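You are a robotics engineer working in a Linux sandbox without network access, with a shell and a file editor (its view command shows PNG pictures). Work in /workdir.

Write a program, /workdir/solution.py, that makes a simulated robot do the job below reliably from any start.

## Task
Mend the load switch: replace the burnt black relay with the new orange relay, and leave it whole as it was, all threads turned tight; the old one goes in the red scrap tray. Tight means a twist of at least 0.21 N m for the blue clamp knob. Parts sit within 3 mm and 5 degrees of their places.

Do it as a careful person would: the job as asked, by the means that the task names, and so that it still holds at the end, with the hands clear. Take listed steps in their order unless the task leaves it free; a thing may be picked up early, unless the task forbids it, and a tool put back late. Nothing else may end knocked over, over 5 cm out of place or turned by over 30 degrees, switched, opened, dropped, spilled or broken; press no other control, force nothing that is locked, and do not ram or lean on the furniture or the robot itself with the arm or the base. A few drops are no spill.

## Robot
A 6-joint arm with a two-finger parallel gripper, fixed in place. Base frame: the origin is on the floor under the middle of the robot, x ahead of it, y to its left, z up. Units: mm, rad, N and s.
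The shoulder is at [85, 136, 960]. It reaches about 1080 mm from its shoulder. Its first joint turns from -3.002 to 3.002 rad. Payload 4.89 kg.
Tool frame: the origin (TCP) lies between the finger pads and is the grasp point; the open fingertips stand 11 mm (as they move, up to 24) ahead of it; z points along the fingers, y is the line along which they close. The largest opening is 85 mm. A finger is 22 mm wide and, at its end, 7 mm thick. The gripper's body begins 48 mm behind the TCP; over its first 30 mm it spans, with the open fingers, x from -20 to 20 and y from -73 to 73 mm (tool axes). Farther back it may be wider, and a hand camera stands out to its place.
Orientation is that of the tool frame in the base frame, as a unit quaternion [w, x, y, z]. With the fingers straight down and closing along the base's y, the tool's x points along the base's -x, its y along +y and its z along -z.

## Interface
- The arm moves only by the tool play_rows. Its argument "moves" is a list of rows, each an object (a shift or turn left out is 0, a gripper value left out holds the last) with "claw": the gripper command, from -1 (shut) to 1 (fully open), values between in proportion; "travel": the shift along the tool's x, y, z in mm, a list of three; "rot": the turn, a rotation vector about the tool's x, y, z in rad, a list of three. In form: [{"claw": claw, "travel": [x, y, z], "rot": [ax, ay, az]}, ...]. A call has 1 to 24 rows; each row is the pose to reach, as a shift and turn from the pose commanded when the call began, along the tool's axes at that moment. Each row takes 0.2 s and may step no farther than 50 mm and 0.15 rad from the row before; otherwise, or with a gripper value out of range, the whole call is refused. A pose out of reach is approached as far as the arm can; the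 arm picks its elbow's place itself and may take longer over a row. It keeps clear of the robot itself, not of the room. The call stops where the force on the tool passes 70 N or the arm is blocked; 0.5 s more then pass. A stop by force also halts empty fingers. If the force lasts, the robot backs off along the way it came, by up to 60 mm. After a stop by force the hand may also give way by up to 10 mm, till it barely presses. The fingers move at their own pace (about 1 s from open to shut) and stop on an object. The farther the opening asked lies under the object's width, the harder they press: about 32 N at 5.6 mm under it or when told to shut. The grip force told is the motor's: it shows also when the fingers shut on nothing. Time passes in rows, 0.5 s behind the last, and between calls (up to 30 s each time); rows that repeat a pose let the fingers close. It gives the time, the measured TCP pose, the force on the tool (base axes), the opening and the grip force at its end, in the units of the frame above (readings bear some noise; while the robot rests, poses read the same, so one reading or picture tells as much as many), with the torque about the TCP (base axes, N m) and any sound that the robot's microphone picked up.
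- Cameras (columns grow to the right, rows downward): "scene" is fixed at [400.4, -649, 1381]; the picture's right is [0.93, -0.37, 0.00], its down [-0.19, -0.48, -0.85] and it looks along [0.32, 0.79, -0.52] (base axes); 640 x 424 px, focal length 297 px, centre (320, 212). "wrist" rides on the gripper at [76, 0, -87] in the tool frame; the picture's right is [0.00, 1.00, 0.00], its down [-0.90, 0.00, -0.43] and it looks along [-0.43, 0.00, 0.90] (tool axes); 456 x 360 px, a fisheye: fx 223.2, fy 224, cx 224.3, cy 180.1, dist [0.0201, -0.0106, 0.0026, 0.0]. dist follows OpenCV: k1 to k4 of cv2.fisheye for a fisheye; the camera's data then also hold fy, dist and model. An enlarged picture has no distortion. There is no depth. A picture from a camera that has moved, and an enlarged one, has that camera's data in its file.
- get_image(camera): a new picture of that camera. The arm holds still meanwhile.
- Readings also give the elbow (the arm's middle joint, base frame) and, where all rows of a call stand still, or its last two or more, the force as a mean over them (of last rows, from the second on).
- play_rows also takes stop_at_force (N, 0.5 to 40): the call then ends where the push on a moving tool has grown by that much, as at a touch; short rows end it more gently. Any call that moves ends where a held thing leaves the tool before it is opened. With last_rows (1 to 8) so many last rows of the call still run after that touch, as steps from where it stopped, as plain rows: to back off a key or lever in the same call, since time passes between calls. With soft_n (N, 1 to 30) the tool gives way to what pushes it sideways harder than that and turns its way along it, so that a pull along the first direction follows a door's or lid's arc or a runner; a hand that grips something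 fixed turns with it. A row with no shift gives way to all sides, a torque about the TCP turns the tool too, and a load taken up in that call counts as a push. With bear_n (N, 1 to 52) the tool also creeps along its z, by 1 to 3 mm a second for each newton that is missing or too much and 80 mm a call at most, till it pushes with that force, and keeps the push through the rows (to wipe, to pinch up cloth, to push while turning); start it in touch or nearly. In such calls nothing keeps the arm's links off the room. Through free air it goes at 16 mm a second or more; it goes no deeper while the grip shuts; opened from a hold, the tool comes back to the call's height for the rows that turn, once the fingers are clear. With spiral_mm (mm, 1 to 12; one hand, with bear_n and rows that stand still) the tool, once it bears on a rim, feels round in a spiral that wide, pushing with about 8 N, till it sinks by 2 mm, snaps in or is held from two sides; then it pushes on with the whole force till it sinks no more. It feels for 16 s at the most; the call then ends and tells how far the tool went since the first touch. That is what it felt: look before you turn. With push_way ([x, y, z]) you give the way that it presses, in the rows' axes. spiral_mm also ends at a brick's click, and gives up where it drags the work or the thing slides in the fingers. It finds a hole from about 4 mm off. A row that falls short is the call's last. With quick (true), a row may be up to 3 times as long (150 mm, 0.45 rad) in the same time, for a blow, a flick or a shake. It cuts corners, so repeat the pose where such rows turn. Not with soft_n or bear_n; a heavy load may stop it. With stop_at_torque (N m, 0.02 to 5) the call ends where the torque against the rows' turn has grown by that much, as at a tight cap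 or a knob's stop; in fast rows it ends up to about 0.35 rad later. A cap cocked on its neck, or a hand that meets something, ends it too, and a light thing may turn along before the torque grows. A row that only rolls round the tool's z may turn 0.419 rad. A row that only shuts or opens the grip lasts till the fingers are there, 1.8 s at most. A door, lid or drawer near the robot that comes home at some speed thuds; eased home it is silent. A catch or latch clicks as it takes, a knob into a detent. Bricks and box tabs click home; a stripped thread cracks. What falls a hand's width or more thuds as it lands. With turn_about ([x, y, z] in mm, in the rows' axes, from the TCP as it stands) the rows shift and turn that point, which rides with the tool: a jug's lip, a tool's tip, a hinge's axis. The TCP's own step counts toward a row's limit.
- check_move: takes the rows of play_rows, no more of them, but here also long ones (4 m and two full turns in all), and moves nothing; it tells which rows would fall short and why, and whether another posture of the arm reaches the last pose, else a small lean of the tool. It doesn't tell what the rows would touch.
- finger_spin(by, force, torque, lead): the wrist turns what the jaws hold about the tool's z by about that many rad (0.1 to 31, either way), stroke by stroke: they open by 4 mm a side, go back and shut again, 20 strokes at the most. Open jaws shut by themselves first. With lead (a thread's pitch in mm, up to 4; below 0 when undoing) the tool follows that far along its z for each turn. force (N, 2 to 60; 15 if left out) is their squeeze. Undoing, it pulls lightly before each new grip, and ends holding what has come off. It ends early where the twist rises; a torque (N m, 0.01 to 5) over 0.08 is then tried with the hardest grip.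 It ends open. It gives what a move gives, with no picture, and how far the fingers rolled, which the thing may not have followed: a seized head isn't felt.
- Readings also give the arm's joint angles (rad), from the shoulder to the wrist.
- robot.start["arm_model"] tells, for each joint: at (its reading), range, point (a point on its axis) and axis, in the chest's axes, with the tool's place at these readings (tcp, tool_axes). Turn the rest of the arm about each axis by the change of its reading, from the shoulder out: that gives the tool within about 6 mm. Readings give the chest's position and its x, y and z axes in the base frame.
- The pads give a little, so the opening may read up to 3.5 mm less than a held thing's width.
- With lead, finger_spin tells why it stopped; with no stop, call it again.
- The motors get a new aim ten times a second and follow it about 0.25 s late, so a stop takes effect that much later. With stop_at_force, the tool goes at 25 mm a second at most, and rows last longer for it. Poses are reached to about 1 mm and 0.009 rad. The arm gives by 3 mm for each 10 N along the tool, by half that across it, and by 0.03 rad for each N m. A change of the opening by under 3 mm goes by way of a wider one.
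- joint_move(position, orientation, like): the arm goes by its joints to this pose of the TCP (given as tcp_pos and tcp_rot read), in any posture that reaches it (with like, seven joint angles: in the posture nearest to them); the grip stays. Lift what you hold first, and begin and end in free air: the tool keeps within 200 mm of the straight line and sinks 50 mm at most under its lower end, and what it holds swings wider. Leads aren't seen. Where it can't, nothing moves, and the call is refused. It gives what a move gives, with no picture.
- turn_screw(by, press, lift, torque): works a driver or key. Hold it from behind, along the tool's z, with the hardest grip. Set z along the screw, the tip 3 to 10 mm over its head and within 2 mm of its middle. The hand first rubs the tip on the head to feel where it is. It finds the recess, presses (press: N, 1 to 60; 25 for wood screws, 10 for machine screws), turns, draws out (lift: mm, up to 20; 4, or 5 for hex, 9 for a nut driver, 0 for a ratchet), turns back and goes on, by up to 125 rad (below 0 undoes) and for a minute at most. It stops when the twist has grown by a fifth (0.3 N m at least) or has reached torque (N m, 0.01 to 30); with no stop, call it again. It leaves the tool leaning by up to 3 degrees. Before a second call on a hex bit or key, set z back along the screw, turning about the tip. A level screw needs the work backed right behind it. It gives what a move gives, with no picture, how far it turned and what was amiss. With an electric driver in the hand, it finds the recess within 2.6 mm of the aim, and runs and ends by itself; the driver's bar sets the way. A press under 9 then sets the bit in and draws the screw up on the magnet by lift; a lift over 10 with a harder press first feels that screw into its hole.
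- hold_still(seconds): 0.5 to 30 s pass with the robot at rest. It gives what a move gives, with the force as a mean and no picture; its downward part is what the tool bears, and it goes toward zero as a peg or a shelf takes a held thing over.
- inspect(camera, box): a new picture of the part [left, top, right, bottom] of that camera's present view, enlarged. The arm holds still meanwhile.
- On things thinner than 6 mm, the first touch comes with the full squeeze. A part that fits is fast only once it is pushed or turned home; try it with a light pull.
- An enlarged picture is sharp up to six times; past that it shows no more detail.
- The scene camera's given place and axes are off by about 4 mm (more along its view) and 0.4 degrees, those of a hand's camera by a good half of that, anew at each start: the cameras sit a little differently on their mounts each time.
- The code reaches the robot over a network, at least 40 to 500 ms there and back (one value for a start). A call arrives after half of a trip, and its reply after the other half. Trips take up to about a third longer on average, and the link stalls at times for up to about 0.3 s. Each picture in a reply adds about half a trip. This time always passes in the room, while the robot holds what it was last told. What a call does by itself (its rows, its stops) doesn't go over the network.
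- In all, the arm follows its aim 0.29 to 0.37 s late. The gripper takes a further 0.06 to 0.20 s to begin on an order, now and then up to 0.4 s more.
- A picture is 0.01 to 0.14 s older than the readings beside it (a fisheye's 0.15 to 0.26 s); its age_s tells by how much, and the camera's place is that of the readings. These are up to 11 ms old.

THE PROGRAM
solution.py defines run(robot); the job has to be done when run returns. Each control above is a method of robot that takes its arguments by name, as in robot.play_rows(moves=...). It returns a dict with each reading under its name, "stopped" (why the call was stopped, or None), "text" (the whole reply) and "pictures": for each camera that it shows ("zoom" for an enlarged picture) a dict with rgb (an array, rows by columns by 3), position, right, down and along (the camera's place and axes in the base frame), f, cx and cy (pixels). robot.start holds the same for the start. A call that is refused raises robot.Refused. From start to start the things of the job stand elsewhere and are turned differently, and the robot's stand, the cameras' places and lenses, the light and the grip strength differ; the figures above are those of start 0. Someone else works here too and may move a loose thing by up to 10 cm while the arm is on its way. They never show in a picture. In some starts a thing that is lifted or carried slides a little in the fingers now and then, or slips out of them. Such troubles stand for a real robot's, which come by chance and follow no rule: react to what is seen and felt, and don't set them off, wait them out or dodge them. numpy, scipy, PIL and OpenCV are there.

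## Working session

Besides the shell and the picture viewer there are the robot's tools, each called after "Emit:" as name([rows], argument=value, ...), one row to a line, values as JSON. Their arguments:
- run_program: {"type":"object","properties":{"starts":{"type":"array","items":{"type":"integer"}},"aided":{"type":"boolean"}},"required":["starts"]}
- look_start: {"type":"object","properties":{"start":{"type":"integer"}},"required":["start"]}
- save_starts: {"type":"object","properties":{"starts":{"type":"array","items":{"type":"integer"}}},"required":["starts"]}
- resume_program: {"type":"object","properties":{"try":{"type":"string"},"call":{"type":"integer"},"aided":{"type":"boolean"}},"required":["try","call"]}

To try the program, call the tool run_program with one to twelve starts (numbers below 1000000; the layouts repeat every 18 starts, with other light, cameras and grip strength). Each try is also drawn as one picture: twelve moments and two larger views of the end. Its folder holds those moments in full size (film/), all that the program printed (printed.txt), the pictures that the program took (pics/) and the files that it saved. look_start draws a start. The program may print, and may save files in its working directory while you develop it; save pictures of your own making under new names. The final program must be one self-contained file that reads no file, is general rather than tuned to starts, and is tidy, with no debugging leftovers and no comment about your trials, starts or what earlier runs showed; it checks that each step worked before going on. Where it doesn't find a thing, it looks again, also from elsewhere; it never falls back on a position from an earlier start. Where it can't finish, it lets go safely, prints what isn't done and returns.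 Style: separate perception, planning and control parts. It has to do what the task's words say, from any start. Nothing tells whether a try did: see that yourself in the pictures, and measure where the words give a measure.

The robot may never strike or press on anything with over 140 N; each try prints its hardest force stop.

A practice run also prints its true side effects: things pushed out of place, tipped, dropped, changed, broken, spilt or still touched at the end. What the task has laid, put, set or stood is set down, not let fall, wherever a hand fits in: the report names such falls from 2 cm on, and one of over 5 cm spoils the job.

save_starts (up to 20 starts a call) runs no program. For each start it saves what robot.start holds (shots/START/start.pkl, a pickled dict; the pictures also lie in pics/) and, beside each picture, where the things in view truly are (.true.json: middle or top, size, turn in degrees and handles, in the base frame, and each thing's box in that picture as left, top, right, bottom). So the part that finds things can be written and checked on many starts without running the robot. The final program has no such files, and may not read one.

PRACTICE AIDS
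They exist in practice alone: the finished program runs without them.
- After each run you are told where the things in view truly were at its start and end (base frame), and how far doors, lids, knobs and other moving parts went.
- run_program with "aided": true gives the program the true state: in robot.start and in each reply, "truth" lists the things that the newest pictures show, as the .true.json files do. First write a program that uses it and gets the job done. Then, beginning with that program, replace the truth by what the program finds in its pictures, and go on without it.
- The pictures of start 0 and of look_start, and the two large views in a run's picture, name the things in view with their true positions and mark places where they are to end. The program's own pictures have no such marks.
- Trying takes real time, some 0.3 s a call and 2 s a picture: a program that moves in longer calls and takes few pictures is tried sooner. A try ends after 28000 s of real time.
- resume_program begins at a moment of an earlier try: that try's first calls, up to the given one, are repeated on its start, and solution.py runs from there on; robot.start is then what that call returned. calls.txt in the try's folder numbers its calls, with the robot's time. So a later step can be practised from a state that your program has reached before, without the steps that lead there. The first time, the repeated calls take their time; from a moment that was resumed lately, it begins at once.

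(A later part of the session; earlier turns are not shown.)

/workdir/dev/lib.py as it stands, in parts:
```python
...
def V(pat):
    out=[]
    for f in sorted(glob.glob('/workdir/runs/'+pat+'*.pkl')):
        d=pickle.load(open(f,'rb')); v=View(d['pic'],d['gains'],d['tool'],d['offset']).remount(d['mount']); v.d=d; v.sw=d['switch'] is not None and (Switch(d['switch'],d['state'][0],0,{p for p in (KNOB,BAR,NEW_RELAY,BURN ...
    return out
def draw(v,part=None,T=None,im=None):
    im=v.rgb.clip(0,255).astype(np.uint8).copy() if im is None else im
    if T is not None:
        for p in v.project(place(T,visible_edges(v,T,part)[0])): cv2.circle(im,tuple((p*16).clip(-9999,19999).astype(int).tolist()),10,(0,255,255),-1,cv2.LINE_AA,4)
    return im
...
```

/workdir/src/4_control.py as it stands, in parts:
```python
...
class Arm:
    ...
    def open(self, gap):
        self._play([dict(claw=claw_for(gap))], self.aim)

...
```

Emit:
run_program(starts=[108,109,111,112,113,114,115,117,119,122,124,125], aided=true)

```text
start 108: the program ran to its end; ended at 413 s after 215 calls; force stops 0; side effects: none; picture: runs/019_start108/film.png
truly, at the start (base frame, mm): clamp bar middle [527.0, 555.0, 874.0], turned -45.0 degrees; orange relay middle [487.0, 595.0, 852.0], turned -45.0 degrees; orange relay middle [511.0, 571.0, 852.0], turned -45.0 degrees; orange relay middle [267.0, 650.0, 817.0], turned 178.0 degrees; orange relay middle [566.0, 515.0, 852.0], turned -45.0 degrees; blue clamp knob middle [527.0, 555.0, 887.0], turned -45.0 degrees; burnt black relay middle [543.0, 539.0, 852.0], turned -45.0 degrees; red scrap tray top [689.0, 392.0, 804.0], turned -45.0 degrees; red scrap tray middle [689.0, 392.0, 805.0], turned -45.0 degrees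; load switch middle [527.0, 555.0, 845.0], turned -45.0 degrees
truly, at the end (base frame, mm): clamp bar middle [527.0, 554.0, 874.0], turned -45.0 degrees; orange relay middle [487.0, 594.0, 852.0], turned -45.0 degrees; orange relay middle [510.0, 570.0, 852.0], turned -45.0 degrees; orange relay middle [543.0, 538.0, 852.0], turned 135.0 degrees; orange relay middle [566.0, 515.0, 852.0], turned -45.0 degrees; blue clamp knob middle [527.0, 554.0, 887.0], turned -5.0 degrees; burnt black relay middle [686.0, 396.0, 821.0], turned -45.0 degrees; red scrap tray top [689.0, 392.0, 804.0], turned -45.0 degrees; load switch middle [527.0, 554.0, 845.0], turned -45.0 degrees; spare radio module with the yellow sticker middle [575.0, 695.0, 807.0], turned -48.0 degrees; spare radio module with the orange sticker middle [610.0, 726.0, 807.0], turned -44.0 degrees; black module tray middle [608.0, 728.0, 804.0], turned -45.0 degrees; coin cell tester middle [721.0, 608.0, 811.0], turned -45.0 degrees; blue spares tray middle [371.0, 711.0, 805.0], turned -45.0 degrees; red scrap tray middle [689.0, 392.0, 805.0], turned -45.0 degrees; spare radio module with the blue sticker middle [646.0, 757.0, 807.0], turned -40.0 degrees
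truly, parts that move: tester contact arm turns from -40 (shut) to 0 (open) degrees: -40 at the start, -40 to -40 on the way, -40 at the end; jig turn catch turns from 0 (shut) to 90 (open) degrees: 90 at the start, 90 to 90 on the way, 90 at the end; jig clamp turns from 0 (shut) to 105 (open) degrees: 105 at the start, 105 to 105 on the way, 105 at the end
The knob is tight with 0.37 N m.
END t 412.5 calls 215 pics 27

start 109: the program ran to its end; ended at 407 s after 210 calls; force stops 0; side effects: none; picture: runs/019_start109/film.png
truly, at the start (base frame, mm): clamp bar middle [633.0, 520.0, 874.0], turned -45.0 degrees; orange relay middle [593.0, 560.0, 852.0], turned -45.0 degrees; orange relay middle [616.0, 536.0, 852.0], turned -45.0 degrees; orange relay middle [378.0, 621.0, 817.0], turned -122.0 degrees; orange relay middle [672.0, 480.0, 852.0], turned -45.0 degrees; blue clamp knob middle [633.0, 520.0, 887.0], turned -45.0 degrees; burnt black relay middle [649.0, 504.0, 852.0], turned -45.0 degrees; red scrap tray top [795.0, 357.0, 804.0], turned -45.0 degrees
truly, at the end (base frame, mm): clamp bar middle [633.0, 519.0, 874.0], turned -45.0 degrees; orange relay middle [593.0, 559.0, 852.0], turned -45.0 degrees; orange relay middle [616.0, 536.0, 852.0], turned -45.0 degrees; orange relay middle [649.0, 503.0, 852.0], turned -45.0 degrees; orange relay middle [672.0, 480.0, 852.0], turned -45.0 degrees; blue clamp knob middle [633.0, 520.0, 887.0], turned -5.0 degrees; burnt black relay middle [792.0, 360.0, 821.0], turned -45.0 degrees; red scrap tray top [795.0, 357.0, 804.0], turned -45.0 degrees; load switch middle [633.0, 520.0, 845.0], turned -45.0 degrees; spare radio module with the yellow sticker middle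 [681.0, 660.0, 807.0], turned -48.0 degrees; spare radio module with the orange sticker middle [716.0, 691.0, 807.0], turned -44.0 degrees; black module tray middle [714.0, 693.0, 804.0], turned -45.0 degrees; coin cell tester middle [827.0, 573.0, 811.0], turned -45.0 degrees; blue spares tray middle [477.0, 675.0, 805.0], turned -45.0 degrees; red scrap tray middle [795.0, 357.0, 805.0], turned -45.0 degrees; spare radio module with the blue sticker middle [751.0, 722.0, 807.0], turned -40.0 degrees
truly, parts that move: tester contact arm turns from -40 (shut) to 0 (open) degrees: -40 at the start, -40 to -40 on the way, -40 at the end; jig turn catch turns from 0 (shut) to 90 (open) degrees: 90 at the start, 90 to 90 on the way, 90 at the end; jig clamp turns from 0 (shut) to 105 (open) degrees: 105 at the start, 105 to 105 on the way, 105 at the end
The knob is tight with 0.36 N m.
END t 406.4 calls 210 pics 27

start 111: the program ran to its end; ended at 487 s after 236 calls; force stops 0; side effects: none; picture: runs/019_start111/film.png
truly, at the start (base frame, mm): clamp bar middle [633.0, 590.0, 874.0], turned -45.0 degrees; orange relay middle [593.0, 630.0, 852.0], turned -45.0 degrees; orange relay middle [617.0, 607.0, 852.0], turned -45.0 degrees; orange relay middle [359.0, 717.0, 817.0], turned 128.0 degrees; orange relay middle [672.0, 551.0, 852.0], turned -45.0 degrees; blue clamp knob middle [633.0, 590.0, 887.0], turned -45.0 degrees; burnt black relay middle [649.0, 574.0, 852.0], turned -45.0 degrees; red scrap tray top [795.0, 428.0, 804.0], turned -45.0 degrees
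truly, at the end (base frame, mm): clamp bar middle [633.0, 590.0, 874.0], turned -46.0 degrees; orange relay middle [593.0, 630.0, 852.0], turned -45.0 degrees; orange relay middle [617.0, 607.0, 852.0], turned -45.0 degrees; orange relay middle [649.0, 574.0, 852.0], turned 135.0 degrees; orange relay middle [672.0, 551.0, 852.0], turned -45.0 degrees; blue clamp knob middle [633.0, 591.0, 887.0], turned 150.0 degrees; burnt black relay middle [794.0, 428.0, 821.0], turned -45.0 degrees; red scrap tray top [795.0, 428.0, 804.0], turned -45.0 degrees; load switch middle [633.0, 591.0, 845.0], turned -45.0 degrees; spare radio module with the yellow sticker middle [681.0, 730.0, 807.0], turned -48.0 degrees; spare radio module with the orange sticker middle [716.0, 762.0, 807.0], turned -44.0 degrees; black module tray middle [714.0, 764.0, 804.0], turned -45.0 degrees; coin cell tester middle [827.0, 643.0, 811.0], turned -45.0 degrees; blue spares tray middle [477.0, 746.0, 805.0], turned -45.0 degrees; spare radio module with the blue sticker middle [752.0, 793.0, 807.0], turned -40.0 degrees; red scrap tray middle [795.0, 428.0, 805.0], turned -45.0 degrees
truly, parts that move: START key slides from 0 (shut) to 2 (open) mm: -0 at the start, -0 to -0 on the way, -0 at the end; tester contact arm turns from -40 (shut) to 0 (open) degrees: -40 at the start, -40 to -40 on the way, -40 at the end; jig turn catch turns from 0 (shut) to 90 (open) degrees: 90 at the start, 90 to 90 on the way, 90 at the end; jig clamp turns from 0 (shut) to 105 (open) degrees: 105 at the start, 105 to 105 on the way, 105 at the end
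fit bar: the part slipped out of the fingers
The knob is tight with 0.39 N m.
END t 486.4 calls 236 pics 31

start 112: the program ran to its end; ended at 430 s after 212 calls; force stops 0; side effects: none; picture: runs/019_start112/film.png
truly, at the start (base frame, mm): clamp bar middle [598.0, 484.0, 874.0], turned -45.0 degrees; orange relay middle [558.0, 524.0, 852.0], turned -45.0 degrees; orange relay middle [581.0, 501.0, 852.0], turned -45.0 degrees; orange relay middle [434.0, 701.0, 817.0], turned -174.0 degrees; orange relay middle [637.0, 445.0, 852.0], turned -45.0 degrees; blue clamp knob middle [598.0, 484.0, 887.0], turned -45.0 degrees; burnt black relay middle [614.0, 468.0, 852.0], turned -45.0 degrees; red scrap tray top [760.0, 322.0, 804.0], turned -45.0 degrees; load switch middle [598.0, 484.0, 845.0], turned -45.0 degrees; red scrap tray middle [760.0, 322.0, 805.0], turned -45.0 degrees
truly, at the end (base frame, mm): clamp bar middle [596.0, 484.0, 874.0], turned -45.0 degrees; orange relay middle [558.0, 524.0, 852.0], turned -45.0 degrees; orange relay middle [581.0, 500.0, 852.0], turned -45.0 degrees; orange relay middle [613.0, 468.0, 852.0], turned -45.0 degrees; orange relay middle [637.0, 444.0, 852.0], turned -45.0 degrees; blue clamp knob middle [597.0, 484.0, 887.0], turned -20.0 degrees; burnt black relay middle [760.0, 328.0, 821.0], turned -45.0 degrees; red scrap tray top [760.0, 322.0, 804.0], turned -45.0 degrees; load switch middle [597.0, 484.0, 845.0], turned -45.0 degrees; spare radio module with the yellow sticker middle [646.0, 624.0, 807.0], turned -48.0 degrees; spare radio module with the orange sticker middle [681.0, 655.0, 807.0], turned -44.0 degrees; black module tray middle [679.0, 658.0, 804.0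], turned -45.0 degrees; coin cell tester middle [792.0, 537.0, 811.0], turned -45.0 degrees; red scrap tray middle [760.0, 322.0, 805.0], turned -45.0 degrees; spare radio module with the blue sticker middle [716.0, 687.0, 807.0], turned -40.0 degrees; blue spares tray middle [404.0, 625.0, 805.0], turned -80.0 degrees
truly, parts that move: tester contact arm turns from -40 (shut) to 0 (open) degrees: -40 at the start, -40 to -40 on the way, -40 at the end; jig turn catch turns from 0 (shut) to 90 (open) degrees: 90 at the start, 90 to 90 on the way, 90 at the end
The knob is tight with 0.38 N m.
END t 429.5 calls 212 pics 27

start 113: the program ran to its end; ended at 400 s after 215 calls; force stops 0; side effects: none; picture: runs/019_start113/film.png
truly, at the start (base frame, mm): clamp bar middle [562.0, 661.0, 874.0], turned -45.0 degrees; orange relay middle [523.0, 701.0, 852.0], turned -45.0 degrees; orange relay middle [546.0, 677.0, 852.0], turned -45.0 degrees; orange relay middle [594.0, 487.0, 817.0], turned 122.0 degrees; orange relay middle [602.0, 622.0, 852.0], turned -45.0 degrees; blue clamp knob middle [562.0, 661.0, 887.0], turned -45.0 degrees; burnt black relay middle [578.0, 645.0, 852.0], turned -45.0 degrees; red scrap tray top [725.0, 499.0, 804.0], turned -45.0 degrees
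truly, at the end (base frame, mm): clamp bar middle [562.0, 661.0, 874.0], turned -45.0 degrees; orange relay middle [523.0, 700.0, 851.0], turned -45.0 degrees; orange relay middle [546.0, 677.0, 852.0], turned -45.0 degrees; orange relay middle [578.0, 644.0, 852.0], turned 135.0 degrees; orange relay middle [601.0, 621.0, 852.0], turned -45.0 degrees; blue clamp knob middle [562.0, 661.0, 887.0], turned -30.0 degrees; burnt black relay middle [722.0, 503.0, 821.0], turned -45.0 degrees; red scrap tray top [725.0, 499.0, 804.0], turned -45.0 degrees; load switch middle [562.0, 661.0, 845.0], turned -45.0 degrees; spare radio module with the yellow sticker middle [610.0, 801.0, 807.0], turned -48.0 degrees; spare radio module with the orange sticker middle [646.0, 832.0, 807.0], turned -44.0 degrees; black module tray middle [643.0, 834.0, 804.0], turned -45.0 degrees; coin cell tester middle [757.0, 714.0, 811.0], turned -45.0 degrees; blue spares tray middle [407.0, 817.0, 805.0], turned -45.0 degrees; red scrap tray middle [725.0, 499.0, 805.0], turned -45.0 degrees; spare radio module with the blue sticker middle [681.0, 863.0, 807.0], turned -40.0 degrees
truly, parts that move: tester contact arm turns from -40 (shut) to 0 (open) degrees: -40 at the start, -40 to -40 on the way, -40 at the end
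The knob is tight with 0.36 N m.
END t 399.3 calls 215 pics 27

start 114: the program ran to its end; ended at 403 s after 213 calls; force stops 0; side effects: none; picture: runs/019_start114/film.png
truly, at the start (base frame, mm): clamp bar middle [633.0, 520.0, 874.0], turned -45.0 degrees; orange relay middle [593.0, 559.0, 852.0], turned -45.0 degrees; orange relay middle [617.0, 536.0, 852.0], turned -45.0 degrees; orange relay middle [485.0, 555.0, 817.0], turned 93.0 degrees; orange relay middle [672.0, 480.0, 852.0], turned -45.0 degrees; blue clamp knob middle [633.0, 520.0, 887.0], turned -45.0 degrees; burnt black relay middle [649.0, 503.0, 852.0], turned -45.0 degrees; red scrap tray top [795.0, 357.0, 804.0], turned -45.0 degrees
truly, at the end (base frame, mm): clamp bar middle [633.0, 519.0, 874.0], turned -45.0 degrees; orange relay middle [593.0, 559.0, 851.0], turned -45.0 degrees; orange relay middle [617.0, 536.0, 852.0], turned -45.0 degrees; orange relay middle [649.0, 503.0, 852.0], turned 135.0 degrees; orange relay middle [673.0, 480.0, 852.0], turned -45.0 degrees; blue clamp knob middle [633.0, 520.0, 887.0], turned -19.0 degrees; burnt black relay middle [792.0, 362.0, 821.0], turned -45.0 degrees; red scrap tray top [796.0, 357.0, 804.0], turned -45.0 degrees; load switch middle [633.0, 520.0, 845.0], turned -45.0 degrees; spare radio module with the yellow sticker middle [681.0, 660.0, 807.0], turned -48.0 degrees; spare radio module with the orange sticker middle [716.0, 691.0, 807.0], turned -44.0 degrees; black module tray middle [714.0, 693.0, 804.0], turned -45.0 degrees; coin cell tester middle [827.0, 573.0, 811.0], turned -45.0 degrees; blue spares tray middle [477.0, 675.0, 805.0], turned -45.0 degrees; red scrap tray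 middle [796.0, 357.0, 805.0], turned -45.0 degrees; spare radio module with the blue sticker middle [752.0, 722.0, 807.0], turned -40.0 degrees
truly, parts that move: tester contact arm turns from -40 (shut) to 0 (open) degrees: -40 at the start, -40 to -40 on the way, -40 at the end; jig turn catch turns from 0 (shut) to 90 (open) degrees: 90 at the start, 90 to 90 on the way, 90 at the end
The knob is tight with 0.38 N m.
END t 403.2 calls 213 pics 27

start 115: the program ran to its end; ended at 385 s after 210 calls; force stops 0; side effects: none; picture: runs/019_start115/film.png
truly, at the start (base frame, mm): clamp bar middle [562.0, 590.0, 874.0], turned -45.0 degrees; orange relay middle [523.0, 630.0, 852.0], turned -45.0 degrees; orange relay middle [546.0, 607.0, 852.0], turned -45.0 degrees; orange relay middle [489.0, 706.0, 817.0], turned 61.0 degrees; orange relay middle [602.0, 551.0, 852.0], turned -45.0 degrees; blue clamp knob middle [562.0, 590.0, 887.0], turned -45.0 degrees; burnt black relay middle [578.0, 574.0, 852.0], turned -45.0 degrees; red scrap tray top [725.0, 428.0, 804.0], turned -45.0 degrees
truly, at the end (base frame, mm): clamp bar middle [561.0, 590.0, 874.0], turned -45.0 degrees; orange relay middle [523.0, 630.0, 852.0], turned -45.0 degrees; orange relay middle [546.0, 606.0, 852.0], turned -45.0 degrees; orange relay middle [578.0, 574.0, 852.0], turned 135.0 degrees; orange relay middle [602.0, 551.0, 852.0], turned -45.0 degrees; blue clamp knob middle [562.0, 590.0, 887.0], turned -12.0 degrees; burnt black relay middle [720.0, 431.0, 821.0], turned -45.0 degrees; red scrap tray top [725.0, 428.0, 804.0], turned -45.0 degrees; load switch middle [562.0, 590.0, 845.0], turned -45.0 degrees; spare radio module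 with the yellow sticker middle [610.0, 730.0, 807.0], turned -48.0 degrees; tester contact arm middle [746.0, 667.0, 834.0], turned to -40.0 degrees (shut -40.0, open 0.0); spare radio module with the orange sticker middle [646.0, 762.0, 807.0], turned -44.0 degrees; black module tray middle [643.0, 764.0, 804.0], turned -45.0 degrees; coin cell tester middle [757.0, 643.0, 811.0], turned -45.0 degrees; blue spares tray middle [407.0, 746.0, 805.0], turned -45.0 degrees; red scrap tray middle [725.0, 428.0, 805.0], turned -45.0 degrees
truly, parts that move: tester contact arm turns from -40 (shut) to 0 (open) degrees: -40 at the start, -40 to -40 on the way, -40 at the end; START key slides from 0 (shut) to 2 (open) mm: -0 at the start, -0 to -0 on the way, -0 at the end
The knob is tight with 0.38 N m.
END t 385.1 calls 210 pics 27

start 117: the program ran to its end; ended at 419 s after 215 calls; force stops 0; side effects: none; picture: runs/019_start117/film.png
truly, at the start (base frame, mm): clamp bar middle [527.0, 626.0, 874.0], turned -45.0 degrees; orange relay middle [487.0, 665.0, 852.0], turned -45.0 degrees; orange relay middle [511.0, 642.0, 852.0], turned -45.0 degrees; orange relay middle [388.0, 620.0, 817.0], turned -115.0 degrees; orange relay middle [566.0, 586.0, 852.0], turned -45.0 degrees; blue clamp knob middle [527.0, 626.0, 887.0], turned -45.0 degrees; burnt black relay middle [543.0, 610.0, 852.0], turned -45.0 degrees; red scrap tray top [689.0, 463.0, 804.0], turned -45.0 degrees; load switch middle [527.0, 626.0, 845.0], turned -45.0 degrees; red scrap tray middle [689.0, 463.0, 805.0], turned -45.0 degrees
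truly, at the end (base frame, mm): clamp bar middle [527.0, 625.0, 874.0], turned -46.0 degrees; orange relay middle [487.0, 665.0, 852.0], turned -46.0 degrees; orange relay middle [511.0, 642.0, 852.0], turned -45.0 degrees; orange relay middle [543.0, 609.0, 852.0], turned -46.0 degrees; orange relay middle [566.0, 586.0, 852.0], turned -45.0 degrees; blue clamp knob middle [527.0, 625.0, 887.0], turned -31.0 degrees; burnt black relay middle [686.0, 466.0, 821.0], turned -45.0 degrees; red scrap tray top [689.0, 463.0, 804.0], turned -45.0 degrees; load switch middle [527.0, 625.0, 845.0], turned -45.0 degrees; spare radio module with the yellow sticker middle [575.0, 766.0, 807.0], turned -48.0 degrees; spare radio module with the orange sticker middle [610.0, 797.0, 807.0], turned -44.0 degrees; black module tray middle [608.0, 799.0, 804.0], turned -45.0 degrees; coin cell tester middle [721.0, 679.0, 811.0], turned -45.0 degrees; blue spares tray middle [371.0, 781.0, 805.0], turned -45.0 degrees; red scrap tray middle [689.0, 463.0, 805.0], turned -45.0 degrees; spare radio module with the blue sticker middle [646.0, 828.0, 807.0], turned -40.0 degrees
truly, parts that move: tester contact arm turns from -40 (shut) to 0 (open) degrees: -40 at the start, -40 to -40 on the way, -40 at the end; START key slides from 0 (shut) to 2 (open) mm: -0 at the start, -0 to -0 on the way, -0 at the end
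The knob is tight with 0.41 N m.
END t 419.0 calls 215 pics 27

start 119: the program ran to its end; ended at 387 s after 209 calls; force stops 0; side effects: none; picture: runs/019_start119/film.png
truly, at the start (base frame, mm): clamp bar middle [562.0, 590.0, 874.0], turned -45.0 degrees; orange relay middle [523.0, 630.0, 852.0], turned -45.0 degrees; orange relay middle [546.0, 607.0, 852.0], turned -45.0 degrees; orange relay middle [440.0, 646.0, 817.0], turned 26.0 degrees; orange relay middle [602.0, 551.0, 852.0], turned -45.0 degrees; blue clamp knob middle [562.0, 590.0, 887.0], turned -45.0 degrees; burnt black relay middle [578.0, 574.0, 852.0], turned -45.0 degrees; red scrap tray top [725.0, 428.0, 804.0], turned -45.0 degrees
truly, at the end (base frame, mm): clamp bar middle [562.0, 590.0, 874.0], turned -45.0 degrees; orange relay middle [523.0, 630.0, 851.0], turned -45.0 degrees; orange relay middle [546.0, 606.0, 852.0], turned -45.0 degrees; orange relay middle [578.0, 574.0, 852.0], turned 134.0 degrees; orange relay middle [602.0, 550.0, 852.0], turned -45.0 degrees; blue clamp knob middle [562.0, 590.0, 887.0], turned -11.0 degrees; burnt black relay middle [728.0, 431.0, 821.0], turned -45.0 degrees; red scrap tray top [725.0, 428.0, 804.0], turned -45.0 degrees; load switch middle [562.0, 590.0, 845.0], turned -45.0 degrees; spare radio module with the yellow sticker middle [610.0, 730.0, 807.0], turned -48.0 degrees; spare radio module with the orange sticker middle [646.0, 762.0, 807.0], turned -44.0 degrees; black module tray middle [643.0, 764.0, 804.0], turned -45.0 degrees; coin cell tester middle [757.0, 643.0, 811.0], turned -45.0 degrees; blue spares tray middle [407.0, 746.0, 805.0], turned -45.0 degrees; red scrap tray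 middle [725.0, 428.0, 805.0], turned -45.0 degrees; spare radio module with the blue sticker middle [681.0, 793.0, 807.0], turned -40.0 degrees
truly, parts that move: tester contact arm turns from -40 (shut) to 0 (open) degrees: -40 at the start, -40 to -40 on the way, -40 at the end
The knob is tight with 0.42 N m.
END t 386.5 calls 209 pics 27

start 122: the program ran to its end; ended at 448 s after 225 calls; force stops 0; side effects: none; picture: runs/019_start122/film.png
truly, at the start (base frame, mm): clamp bar middle [633.0, 590.0, 874.0], turned -45.0 degrees; orange relay middle [593.0, 630.0, 852.0], turned -45.0 degrees; orange relay middle [617.0, 607.0, 852.0], turned -45.0 degrees; orange relay middle [356.0, 702.0, 817.0], turned -97.0 degrees; orange relay middle [672.0, 551.0, 852.0], turned -45.0 degrees; blue clamp knob middle [633.0, 590.0, 887.0], turned -45.0 degrees; burnt black relay middle [649.0, 574.0, 852.0], turned -45.0 degrees; red scrap tray top [795.0, 428.0, 804.0], turned -45.0 degrees
truly, at the end (base frame, mm): clamp bar middle [632.0, 590.0, 874.0], turned -45.0 degrees; orange relay middle [593.0, 630.0, 852.0], turned -45.0 degrees; orange relay middle [616.0, 606.0, 852.0], turned -45.0 degrees; orange relay middle [649.0, 574.0, 852.0], turned -45.0 degrees; orange relay middle [672.0, 551.0, 852.0], turned -45.0 degrees; blue clamp knob middle [633.0, 590.0, 887.0], turned -8.0 degrees; burnt black relay middle [796.0, 429.0, 821.0], turned -45.0 degrees; red scrap tray top [795.0, 428.0, 804.0], turned -45.0 degrees; load switch middle [633.0, 590.0, 845.0], turned -45.0 degrees; spare radio module with the yellow sticker middle [681.0, 730.0, 807.0], turned -48.0 degrees; spare radio module with the orange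 sticker middle [716.0, 762.0, 807.0], turned -44.0 degrees; black module tray middle [714.0, 764.0, 804.0], turned -45.0 degrees; coin cell tester middle [827.0, 643.0, 811.0], turned -45.0 degrees; blue spares tray middle [477.0, 746.0, 805.0], turned -45.0 degrees; red scrap tray middle [795.0, 428.0, 805.0], turned -45.0 degrees; spare radio module with the blue sticker middle [752.0, 793.0, 807.0], turned -40.0 degrees
truly, parts that move: tester contact arm turns from -40 (shut) to 0 (open) degrees: -40 at the start, -40 to -40 on the way, -40 at the end; jig turn catch turns from 0 (shut) to 90 (open) degrees: 90 at the start, 90 to 90 on the way, 90 at the end; jig clamp turns from 0 (shut) to 105 (open) degrees: 105 at the start, 105 to 105 on the way, 105 at the end
The knob is tight with 0.37 N m.
END t 447.2 calls 225 pics 27

start 124: the program ran to its end; ended at 390 s after 209 calls; force stops 0; side effects: none; picture: runs/019_start124/film.png
truly, at the start (base frame, mm): clamp bar middle [562.0, 590.0, 874.0], turned -45.0 degrees; orange relay middle [523.0, 630.0, 852.0], turned -45.0 degrees; orange relay middle [546.0, 607.0, 852.0], turned -45.0 degrees; orange relay middle [376.0, 611.0, 817.0], turned -23.0 degrees; orange relay middle [602.0, 551.0, 852.0], turned -45.0 degrees; blue clamp knob middle [562.0, 590.0, 887.0], turned -45.0 degrees; burnt black relay middle [578.0, 574.0, 852.0], turned -45.0 degrees; red scrap tray top [725.0, 428.0, 804.0], turned -45.0 degrees; load switch middle [562.0, 590.0, 845.0], turned -45.0 degrees; red scrap tray middle [725.0, 428.0, 805.0], turned -45.0 degrees
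truly, at the end (base frame, mm): clamp bar middle [561.0, 589.0, 874.0], turned -45.0 degrees; orange relay middle [522.0, 629.0, 852.0], turned -45.0 degrees; orange relay middle [546.0, 606.0, 852.0], turned -45.0 degrees; orange relay middle [578.0, 573.0, 852.0], turned -45.0 degrees; orange relay middle [601.0, 550.0, 852.0], turned -45.0 degrees; blue clamp knob middle [562.0, 590.0, 887.0], turned -19.0 degrees; burnt black relay middle [725.0, 430.0, 821.0], turned -45.0 degrees; red scrap tray top [725.0, 428.0, 804.0], turned -45.0 degrees; load switch middle [562.0, 590.0, 845.0], turned -45.0 degrees; spare radio module with the yellow sticker middle [610.0, 730.0, 807.0], turned -48.0 degrees; spare radio module with the orange sticker middle [646.0, 762.0, 807.0], turned -44.0 degrees; black module tray middle [643.0, 764.0, 804.0], turned -45.0 degrees; coin cell tester middle [757.0, 643.0, 811.0], turned -45.0 degrees; blue spares tray middle [407.0, 746.0, 805.0], turned -45.0 degrees; red scrap tray middle [725.0, 428.0, 805.0], turned -45.0 degrees; spare radio module with the blue sticker middle [681.0, 793.0, 807.0], turned -40.0 degrees
truly, parts that move: tester contact arm turns from -40 (shut) to 0 (open) degrees: -40 at the start, -40 to -40 on the way, -40 at the end; jig turn catch turns from 0 (shut) to 90 (open) degrees: 90 at the start, 90 to 90 on the way, 90 at the end
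The knob is tight with 0.42 N m.
END t 390.2 calls 209 pics 27

start 125: the program ran to its end; ended at 184 s after 95 calls; force stops 0; side effects: none; picture: runs/019_start125/film.png
truly, at the start (base frame, mm): clamp bar middle [598.0, 626.0, 874.0], turned -45.0 degrees; orange relay middle [558.0, 665.0, 852.0], turned -45.0 degrees; orange relay middle [581.0, 642.0, 852.0], turned -45.0 degrees; orange relay middle [392.0, 788.0, 817.0], turned 24.0 degrees; orange relay middle [637.0, 586.0, 852.0], turned -45.0 degrees; blue clamp knob middle [598.0, 626.0, 887.0], turned -45.0 degrees; burnt black relay middle [614.0, 610.0, 852.0], turned -45.0 degrees; red scrap tray top [760.0, 463.0, 804.0], turned -45.0 degrees
truly, at the end (base frame, mm): clamp bar middle [511.0, 571.0, 805.0], turned -45.0 degrees; orange relay middle [558.0, 665.0, 852.0], turned -45.0 degrees; orange relay middle [581.0, 642.0, 852.0], turned -45.0 degrees; orange relay middle [392.0, 788.0, 817.0], turned 24.0 degrees; orange relay middle [637.0, 586.0, 852.0], turned -45.0 degrees; blue clamp knob middle [614.0, 473.0, 808.0], turned 24.0 degrees; burnt black relay middle [742.0, 459.0, 817.0], turned -36.0 degrees; red scrap tray top [760.0, 463.0, 804.0], turned -45.0 degrees; red scrap tray middle [760.0, 463.0, 805.0], turned -45.0 degrees; coin cell marked B middle [876.0, 542.0, 802.0], turned 75.0 degrees; coin cell marked C middle [910.0, 525.0, 802.0], turned 75.0 degrees; coin cell tester middle [792.0, 679.0, 811.0], turned -45.0 degrees; load switch middle [598.0, 626.0, 845.0], turned -45.0 degrees; tester contact arm middle [782.0, 702.0, 834.0], turned to -40.0 degrees (shut -40.0, open 0.0); bronze pocket drive middle [940.0, 643.0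, 804.0], turned -33.0 degrees; memory stick middle [844.0, 778.0, 804.0], turned 34.0 degrees
truly, parts that move: tester contact arm turns from -40 (shut) to 0 (open) degrees: -40 at the start, -40 to -40 on the way, -40 at the end
scrap burnt relay: the part slipped out of the fingers
                                      ~~~~~~~~~~~^^^^^^^^^^^^^^^^^^^^^^^^^
  File "solution.py", line 1608, in g
    r = f(*a, **k); _log('   ', name, show(r, *a)); return r
  File "solution.py", line 644, in fit_resting
    for blob, floor in candidates(view, part, switch):
                       ~~~~~~~~~~^^^^^^^^^^^^^^^^^^^^
  File "solution.py", line 624, in candidates
    for blob in view.blobs(part.colour, 25, relays if part is NEW_RELAY else ()):
                ~~~~~~~~~~^^^^^^^^^^^^^^^^^^^^^^^^^^^^^^^^^^^^^^^^^^^^^^^^^^^^^^
  File "solution.py", line 280, in blobs
    mask = self.mask(colour).astype(np.uint8)
           ~~~~~~~~~^^^^^^^^
  File "solution.py", line 264, in mask
    hue, tolerance, saturation = (np.interp(v, (150, 235), ends) for ends in COLOURS[colour])
                                                                             ~~~~~~~^^^^^^^^
KeyError: 'burnt'

END t 183.3 calls 95 pics 14
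```

```bash
cd /workdir; grep -n -B12 -A42 '^!! fit bar' runs/019_start111/log.txt | cut -c1-230; echo ------; grep -n -B12 -A8 '^!! scrap' runs/019_start125/log.txt | cut -c1-230
```

```text
137-v018_look_at [('clamp b', [543.0, 535.0, 805.0], -45.0, 0)]
138-    find_bar [543.2 535.2 805.2] y-45.3 t0.5
139-  c123  259.8 fly>move n3 [ -26.1 -100.6  126.7] y-45 e [-1.4 -1.5  1.8] F [ 0.8 -0.6  0.8] M0.01 g 60.4   
140-  c124  261.8 descend>move n5 [ -23.4 -101.    69. ] y-45 e [ 1.2 -1.1 -0.5] F [-0.2 -0.1  0.2] M0.02 g 31.1   
141-  c125  263.9 descend>feel n6 [ -25.  -102.9   42. ] y-45 e [-0.3  0.8  0.6] F [-0.5  0.6  0.9] M-0.01 g 31.1   
142-v019_close_on [('clamp b', [543.0, 535.0, 805.0], -45.0, 0)]
143-    find_bar [543.  535.1 805.1] y-45.3 t0.5
144-    refit [543.  535.1 805.1] y-45.3 t0.5
145-  c127  266.7 close_on>feel n6 [ -24.  -102.8   25.8] y-45 e [ 0.8  0.5 -0.7] F [-0.8 -0.8 -0.5] M0.01 g 31.1   
146-  c128  268.4 close_on>shut n2 [ -23.9 -102.9   26.1] y-45 e [ 0.9  0.5 -1. ] F [-0.4  0.3  0.2] M-0.04 g 18.2   
147-  c129  270.5 fly>move n6 [ -23.2 -102.8  133. ] y-45 e [ 1.7  0.5 -1.3] F [-0.5  0.  -0.1] M-0.01 g 0.0   
148-  c130  271.5 fly>move n6 [ -23.6 -102.7  134.7] y-45 e [-23.6 102.7  -3. ] F [-0.4 -0.2  1.5] M-0.02 g 0.0  stopped in row 1: the held thing left the tool 
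149:!! fit bar: the part slipped out of the fingers
150-  c131  273.2 back_off>open n1 [ -23.5 -102.6  132.3] y-45 e [ 0.1 -0.1  2.4] F [-0.5 -0.1 -0.6] M0.01 g 30.0   
151-  c132  274.4 back_off>move n1 [ -23.4 -102.5  132.3] y-45 e [ 0.1 -0.1  2.4] F [0.5 0.6 0.2] M0.00 g 30.0   
152-  c133  276.2 fly>move n4 [ -23.1 -101.5  190.2] y-45 e [ 1.4 -1.1  3.8] F [ 0.9  0.3 -0.1] M0.00 g 84.5   
153-  c134  277.8 fly>move n3 [ -25.2 -103.6  194.4] y-45 e [-0.7  1.1 -0.4] F [-0.8 -0.5 -0.2] M0.00 g 84.5   
154-v020_look_at [('clamp b', [529.0, 525.0, 805.0], -48.0, 180)]
155-    find_bar None
156-  c136  282.0 fly>move n13 [ -24.7 -102.9  202. ] y-132 e [ 0.4  0.3 -2. ] F [ 0.2  0.  -0.5] M-0.03 g 84.5   
157-v021_survey []
158-    find_bar [529.2 523.2 804.8] y-48.1 t0.0
159-  c138  287.4 fly>move n13 [ -27.3 -123.2  131.6] y-48 e [-1.   2.8 -1.6] F [-0.1  0.3 -0.3] M0.01 g 84.5   
160-v022_look_at [('clamp b', [529.0, 525.0, 805.0], -48.0, 180)]
161-    find_bar [529.1 524.7 804.7] y-48.1 t0.0
162-  c140  289.6 fly>move n3 [ -26.8 -120.3  128.6] y-48 e [ 0.5  0.7 -0.1] F [-0.2 -0.3 -0.4] M-0.03 g 60.0   
163-  c141  291.5 descend>move n5 [ -27.4 -118.4   69.4] y-48 e [-0.1 -1.1 -0.9] F [ 0.2  0.6 -1. ] M-0.01 g 31.8   
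164-  c142  293.7 descend>feel n6 [ -28.  -119.    41.7] y-48 e [-0.7 -0.4 -0.3] F [-0.9  0.2 -0.4] M0.00 g 31.8   
165-v023_close_on [('clamp b', [529.0, 525.0, 805.0], -48.0, 180)]
166-    find_bar [528.8 524.5 804.8] y-48.1 t0.0
167-    refit [528.8 524.5 804.8] y-48.1 t0.0
168-  c144  295.9 close_on>settle n3 [ -28.1 -119.    41.9] y-48 e [-0.8 -0.8 -0.5] F [0.1 0.1 0.1] M0.03 g 31.8   
169-  c145  297.4 close_on>settle n3 [ -27.7 -120.    41.8] y-48 e [-0.3  0.1 -0.4] F [-0.4  0.6  0.3] M-0.01 g 31.8   
170-  c146  299.6 close_on>feel n6 [ -27.5 -119.5   25.8] y-48 e [-0.2 -0.3 -0.4] F [ 0.1  0.5 -0.3] M0.03 g 31.8   
171-  c147  301.5 close_on>shut n2 [ -27.5 -119.5   26.1] y-48 e [-0.2 -0.3 -0.7] F [0.7 0.2 1. ] M-0.01 g 18.0   
172-  c148  303.7 fly>move n6 [ -25.3 -117.8  130.5] y-48 e [ 1.9 -2.2  0.8] F [ 0.5 -1.  -0.5] M-0.01 g 18.0   
173-  c149  305.8 fly>move n6 [ -2.  -2. 134.] y-45 e [-2.   2.  -2.7] F [ 0.1  0.4 -1. ] M0.02 g 18.0   
174-v024_over_switch []
175-    fit_switch [632.7 590.  799.8] y-45.0 t0.0
176-v025_gauge [('clamp b', [630.0, 590.0, 913.0], -45.0, 179), ('orange ', [617.0, 607.0, 852.0], -45.0, 0), ('orange ', [649.0, 574.0, 852.0], 135.0, 0)]
177-    fit_held ('[ 0.2  0.  21.2] y-0.2 t179.7', '->', '[ 0.2  0.1 20.5] y-0.0 t179.6', 'world', '[629.9 589.6 913.2] y-44.6 t0.5')
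178-  c152  308.1 insert>move n1 [  0.3   0.7 129.8] y-45 e [ 0.4 -0.5  0.7] F [ 0.5  1.2 -0.7] M-0.04 g 18.0   
179-  c153  309.8 insert>feel n4 [  0.1   0.5 118.8] y-45 e [ 0.1 -0.3  0.7] F [-0.4  0.  -0.7] M0.01 g 18.0   
180-  c154  315.4 insert>feel n24 [ 0.3  1.1 94.9] y-45 e [ 0.3 -0.9 -3.2] F [0.4 1.4 0.5] M0.00 g 18.0  stopped in row 24: TOUCH 
181-  c155  317.0 let_go>open n1 [ 0.3  0.2 94.9] y-45 e [0.1 0.9 0. ] F [ 0.3  0.1 -0.6] M0.00 g 29.8   
182-== fit_knob
183-  c156  318.4 fly>move n2 [  0.6   0.6 128.9] y-45 e [ 0.4  0.5 -0.3] F [-0.4  0.   0.7] M0.00 g 29.8   
184-  c157  321.1 fly>move n8 [118.7 -97.8 130. ] y-89 e [0.6 0.6 0. ] F [-0.2 -0.2 -0.8] M-0.02 g 85.2   
185-v026_look_at [('blue cl', [648.0, 438.0, 808.0], 23.0, 0)]
186-    fit_resting [648.2 437.4 809.1] y11.7 t0.0
187-  c159  323.7 fly>move n3 [119.2 -97.3 128.2] y-90 e [0.5 0.  0.3] F [-0.6  0.3  0.2] M0.00 g 60.0   
188-  c160  325.7 descend>move n5 [118.7 -97.7  67.8] y-90 e [0.4 0.6 0.7] F [ 0.7 -0.6  1.4] M-0.01 g 44.0   
189-  c161  327.5 descend>feel n4 [118.6 -97.3  47.5] y-90 e [0.1 0.4 1.8] F [-0.1 -0.5 -0.3] M0.03 g 44.0   
190-v027_close_on [('blue cl', [648.0, 438.0, 808.0], 23.0, 0)]
191-    refit [648.3 437.7 808.7] y11.7 t0.0
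------
89-    fit_switch [597.7 625.4 799.8] y-45.0 t0.0
90-  c81  162.2 descend>move n4 [ 23.5  -0.9 101. ] y-45 e [ 0.5  0.9 -0.5] F [-0.2  0.4 -0.3] M-0.02 g 32.6   
91-  c82  163.5 close_on>settle n3 [ 23.1  -0.2 100. ] y-45 e [0.1 0.2 0.5] F [0.  0.1 0.2] M-0.04 g 32.6   
92-  c83  166.3 close_on>feel n10 [23.7  0.8 71.5] y-45 e [ 0.7 -0.8 -0.5] F [-0.3 -0.1 -0.5] M0.00 g 32.6   
93-  c84  167.8 close_on>shut n2 [23.7  0.1 71.7] y-45 e [ 0.7 -0.1 -0.7] F [-2.3 -1.9  1. ] M-0.03 g 26.8   
94-  c85  170.1 scrap_burnt_relay>feel n8 [22.8  1.6 86.1] y-45 e [-0.2 -1.6 -0.1] F [-0.5  0.5 -0.4] M0.00 g 26.8 pop  
95-  c86  171.5 fly>move n3 [ 24.1   1.2 142.9] y-45 e [ 1.1 -1.2 -0.1] F [-0.1  0.2 -0.8] M-0.01 g 26.8   
96-  c87  173.4 fly>move n6 [131.  -27.9 141.4] y-45 e [ 1.  -2.1  1.4] F [ 0.4 -0.1  0. ] M-0.03 g 26.8   
97-v013_find_tray []
98-  c89  175.5 fly>move n5 [231.   -2.  142.4] y-45 e [0.3 2.  0.4] F [ 1.5 -0.2 -0.4] M0.01 g 26.8   
99-  c90  177.2 descend>move n5 [230.5  -3.1  82.7] y-45 e [-0.2  3.1  0.1] F [0.3 0.2 0.2] M0.04 g 0.0   
100-  c91  178.1 descend>feel n7 [230.5  -2.9  82.8] y-45 e [ -0.3   2.9 -33. ] F [1.3 0.3 0. ] M-0.01 g 0.0  stopped in row 1: the held thing left the tool 
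101:!! scrap burnt relay: the part slipped out of the fingers
102-  c92  179.6 back_off>open n1 [230.5  -3.   82.7] y-45 e [-0.1  0.1  0.1] F [ 0.5  0.5 -0.1] M-0.01 g 30.1   
103-  c93  180.9 back_off>move n3 [230.1  -2.4 128.9] y-45 e [-0.4 -0.6 -0.3] F [ 0.7 -0.4  0.1] M0.03 g 30.1   
104-  c94  183.3 fly>move n8 [229.8  -3.1 143.2] y-88 e [ 0.1  0.1 -0.6] F [ 0.  -0.3 -0.9] M0.05 g 85.0   
105-v014_look_at [('burnt b', [742.0, 459.0, 817.0], -36.0, 90), ('red scr', [760.0, 463.0, 805.0], -45.0, 0)]
106-!!                                       ~~~~~~~~~~~^^^^^^^^^^^^^^^^^^^^^^^^^
107-  File "solution.py", line 1608, in g
108-    r = f(*a, **k); _log('   ', name, show(r, *a)); return r
109-  File "solution.py", line 644, in fit_resting
```

```bash
cd /workdir && for d in runs/019_start*; do echo $d; grep fit_held $d/log.txt | sed -e 's/world.*//' | cut -c1-140; done | head -100
```

```text
runs/019_start108
    fit_held ('[-0.4  0.  18.9] y67.5 t180.0', '->', '[-0.2  0.7 19.5] y67.5 t179.4', '
    fit_held ('[-0.7  0.  21.1] y0.2 t179.7', '->', '[-0.7  0.4 20.5] y0.1 t179.2', '
    fit_held ('[-0.   0.  19.9] y0.3 t179.5', '->', '[-0.6  0.6 21.2] y-0.1 t178.0', '
    fit_held ('[-1.1  0.  20.9] y0.2 t179.6', '->', '[-1.1  0.5 20.2] y-0.1 t179.5', '
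    fit_held ('[ 0.1  0.  19.6] y-136.7 t179.5', '->', '[-0.2  0.6 20.7] y-136.8 t179.7', '
runs/019_start109
    fit_held ('[-0.6  0.  19.5] y60.6 t179.8', '->', '[-0.   0.7 21.4] y60.6 t179.1', '
    fit_held ('[ 0.8  0.  20.7] y-0.1 t179.7', '->', '[ 0.8  0.8 20.4] y-0.0 t179.5', '
    fit_held ('[ 2.2  0.  19.3] y-179.9 t179.7', '->', '[ 1.1  0.6 22.1] y180.0 t179.1', '
    fit_held ('[ 0.7  0.  20.1] y0.0 t179.8', '->', '[ 0.6  0.7 19.7] y-0.0 t179.8', '
    fit_held ('[-1.5  0.  19.1] y134.2 t179.5', '->', '[-1.9  0.7 19.7] y134.3 t179.3', '
runs/019_start111
    fit_held ('[ 1.   0.  18.8] y64.9 t179.7', '->', '[ 0.7  0.4 19.4] y64.9 t179.5', '
    fit_held ('[-0.9  0.  19.8] y0.3 t179.8', '->', '[-1.   0.3 19.4] y0.1 t179.5', '
    fit_held ('[-2.3  0.  19. ] y-179.9 t179.7', '->', '[-3.   0.5 19.8] y-179.9 t178.7', '
    fit_held ('[ 0.2  0.  21.2] y-0.2 t179.7', '->', '[ 0.2  0.1 20.5] y-0.0 t179.6', '
    fit_held ('[ 0.5  0.  18.5] y-101.5 t179.8', '->', '[ 0.3  0.3 19.6] y-101.4 t179.2', '
runs/019_start112
    fit_held ('[ 0.2  0.  18.9] y59.9 t179.7', '->', '[ 0.6  0.3 19.4] y59.9 t179.2', '
    fit_held ('[-0.2  0.  21.4] y-0.2 t179.6', '->', '[-0.4  0.3 21.5] y-0.0 t179.2', '
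    fit_held ('[ 1.1  0.  20.2] y-179.2 t179.7', '->', '[ 1.6  0.3 16.5] y-179.7 t178.4', '
    fit_held ('[-0.1  0.  19.6] y-0.1 t179.5', '->', '[ 0.2  0.  19.2] y0.2 t179.2', '
    fit_held ('[ 0.7  0.  22. ] y146.2 t179.8', '->', '[ 0.4  0.1 23.7] y146.3 t179.5', '
runs/019_start113
    fit_held ('[-0.1  0.  19.1] y71.7 t179.9', '->', '[ 0.6  0.5 20. ] y71.6 t179.0', '
    fit_held ('[-1.5  0.  19.8] y-0.4 t179.7', '->', '[-1.   0.3 19.5] y-0.3 t179.5', '
    fit_held ('[ 0.7  0.  20.3] y179.9 t179.7', '->', '[ 0.1  0.5 20.7] y179.8 t178.2', '
    fit_held ('[ 0.6  0.  20.6] y-0.1 t179.8', '->', '[ 0.8  0.4 20.5] y-0.1 t179.6', '
    fit_held ('[-0.2  0.  19.9] y-146.5 t179.6', '->', '[-1.   0.3 20.9] y-146.5 t179.1', '
runs/019_start114
    fit_held ('[ 0.5  0.  18.7] y60.9 t180.0', '->', '[ 0.3  0.2 20.1] y60.9 t179.4', '
    fit_held ('[-0.4  0.  20.4] y-0.1 t179.5', '->', '[-0.5 -0.1 20.1] y-0.0 t179.3', '
    fit_held ('[-0.8  0.  20.5] y-179.8 t179.6', '->', '[-1.5  0.1 22.1] y-179.8 t178.3', '
    fit_held ('[ 0.4  0.  20.3] y-0.0 t179.4', '->', '[ 0.4  0.2 19.6] y0.0 t179.2', '
    fit_held ('[-0.8  0.  19.6] y112.5 t179.7', '->', '[-1.4  0.  17.3] y112.5 t179.4', '
runs/019_start115
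    fit_held ('[ 0.5  0.  19.4] y68.3 t180.0', '->', '[ 0.4  0.  20.3] y68.3 t179.1', '
    fit_held ('[ 0.5  0.  20.9] y0.3 t179.7', '->', '[ 0.5 -0.2 20.7] y0.3 t179.8', '
    fit_held ('[ 1.9  0.  19. ] y-179.7 t179.9', '->', '[ 1.5  0.1 19.6] y-179.9 t178.2', '
    fit_held ('[-0.3  0.  19.1] y0.1 t179.5', '->', '[-0.3 -0.1 19.5] y0.1 t179.2', '
    fit_held ('[-0.3  0.  18.7] y-146.8 t179.7', '->', '[-0.6 -0.  20. ] y-146.8 t179.0', '
runs/019_start117
    fit_held ('[ 0.4  0.  18.5] y71.9 t179.5', '->', '[ 0.1  0.4 19.7] y72.0 t179.0', '
    fit_held ('[ 0.9  0.  21.6] y0.1 t179.7', '->', '[ 0.9  0.2 21.4] y0.2 t179.8', '
    fit_held ('[-0.9  0.  18.5] y-180.0 t179.8', '->', '[-0.7  0.3 17.8] y180.0 t178.3', '
    fit_held ('[-0.4  0.  21.1] y-0.3 t179.7', '->', '[-0.3  0.3 21. ] y-0.2 t179.7', '
    fit_held ('[ 0.4  0.  18.2] y-143.9 t179.7', '->', '[-0.3  0.2 18.9] y-144.0 t178.8', '
runs/019_start119
    fit_held ('[-0.1  0.  20.5] y68.4 t179.9', '->', '[ 0.1 -0.  20.4] y68.3 t179.2', '
    fit_held ('[ 0.3  0.  21. ] y0.2 t179.7', '->', '[ 0.4  0.1 21. ] y0.2 t179.3', '
    fit_held ('[-0.2  0.  20.6] y179.7 t179.8', '->', '[-0.8  0.4 21.4] y179.6 t178.3', '
    fit_held ('[-0.1  0.  18.7] y-0.0 t179.8', '->', '[ 0.1  0.1 18.7] y0.0 t179.8', '
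    fit_held ('[-0.2  0.  19.5] y-101.3 t179.5', '->', '[-0.8  0.1 20.8] y-101.2 t178.9', '
runs/019_start122
    fit_held ('[ 0.9  0.  18.5] y65.1 t180.0', '->', '[ 0.1 -0.2 20.9] y65.2 t179.4', '
    fit_held ('[ 2.1  0.  20. ] y-0.0 t179.7', '->', '[ 1.9 -0.2 21.5] y0.0 t179.4', '
    fit_held ('[ 0.   0.  19.5] y-179.6 t179.9', '->', '[-1.1 -0.2 22.2] y-179.9 t178.3', '
    fit_held ('[ 0.5  0.  21.1] y0.4 t179.7', '->', '[ 0.4 -0.3 20.7] y0.2 t179.5', '
    fit_held ('[-0.4  0.  19.6] y-101.9 t180.0', '->', '[-0.8 -0.1 20. ] y-101.9 t179.7', '
runs/019_start124
    fit_held ('[ 0.4  0.  19.4] y68.4 t179.8', '->', '[-0.1  0.  21.2] y68.3 t179.1', '
    fit_held ('[-0.3  0.  20.7] y-0.1 t179.7', '->', '[-0.2 -0.  20.3] y-0.1 t179.7', '
    fit_held ('[ 0.4  0.  20. ] y179.8 t179.8', '->', '[-0.3  0.1 21. ] y179.9 t178.2', '
    fit_held ('[-0.3  0.  20.2] y-0.0 t179.2', '->', '[ 0.  -0.2 20. ] y-0.0 t179.1', '
    fit_held ('[ 0.2  0.  18.9] y-112.8 t179.6', '->', '[-0.4 -0.2 20.2] y-112.8 t178.9', '
runs/019_start125
    fit_held ('[-0.2  0.  19.8] y68.6 t179.9', '->', '[ 0.2  0.  19.8] y68.6 t179.5', '
    fit_held ('[-1.   0.  20.7] y0.2 t179.8', '->', '[-0.9  0.1 20.4] y0.1 t179.4', '
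```

```bash
cd /workdir && cat dev/t6.py dev/mont.py | head -40; cat > /tmp/a.py <<'E'
exec(open('dev/lib.py').read())
vs=V('019_start125/v012')+V('019_start125/v013')+V('019_start125/v014')+V('019_start111/v021')
ims=[cv2.resize(draw(v),(560,int(560*v.size[1]/v.size[0]))) for v in vs]
H=max(i.shape[0] for i in ims)
ims=[np.pad(i,((0,H-i.shape[0]),(0,0),(0,0))) for i in ims]
cv2.imwrite('pics/m.png',np.vstack([np.hstack(ims[:2]),np.hstack(ims[2:])])[...,::-1])
E
python3 /tmp/a.py
```

```text
exec(open('/workdir/dev/lib.py').read())
from PIL import Image
ims=[]
for v in V('017_*/v*look_at'):
    P=fit_resting(v,NEW_RELAY,v.sw)
    if P is None: continue
    side,ink=ink_on_near_side(v,P)
    x,z=np.meshgrid(np.linspace(-10.5,10.5,210)*-side,np.linspace(17.5,-17.5,350))
    f=sample(v.rgb,v.project(place(P,np.stack([x,np.full_like(x,side*13.5),z],-1)))).clip(0,255).astype(np.uint8)
    ims.append(np.hstack([cv2.resize(draw(v,NEW_RELAY,P),(350,350)),f])); print(v.name,side,ink)
ims+= [ims[0]*0]*(len(ims)%2)
Image.fromarray(np.vstack([np.hstack(ims[i:i+2]) for i in range(0,len(ims),2)])).save('pics/m.png')
import sys,pickle,cv2,numpy as np
def mont(ims,out,cols=3,size=640,labels=None):
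    rows=(len(ims)+cols-1)//cols
    sc=[size/im.shape[1] for im in ims]
    H=max(int(im.shape[0]*s) for im,s in zip(ims,sc))+1
    M=np.zeros((rows*H,cols*size,3),np.uint8)
    for i,(im,s) in enumerate(zip(ims,sc)):
        im=cv2.resize(im,(size,int(im.shape[0]*s)),interpolation=cv2.INTER_CUBIC if s>1 else cv2.INTER_AREA)
        if labels: cv2.putText(im,labels[i],(4,16),0,0.5,(255,255,0),1)
        M[(i//cols)*H:(i//cols)*H+im.shape[0],(i%cols)*size:(i%cols+1)*size]=im
    cv2.imwrite(out,M[...,::-1])
if __name__=='__main__':
    cols,size=int(sys.argv[1]),int(sys.argv[2])
    fs=sys.argv[3:]
    ims=[pickle.load(open(f,'rb'))['pic']['rgb'] if f.endswith('pkl') else cv2.imread(f)[...,::-1] for f in fs]
    mont(ims,'/workdir/pics/m.png',cols,size,['/'.join(f.split('/')[-3:]).replace('pics/','').replace('runs/','') for f in fs])
```

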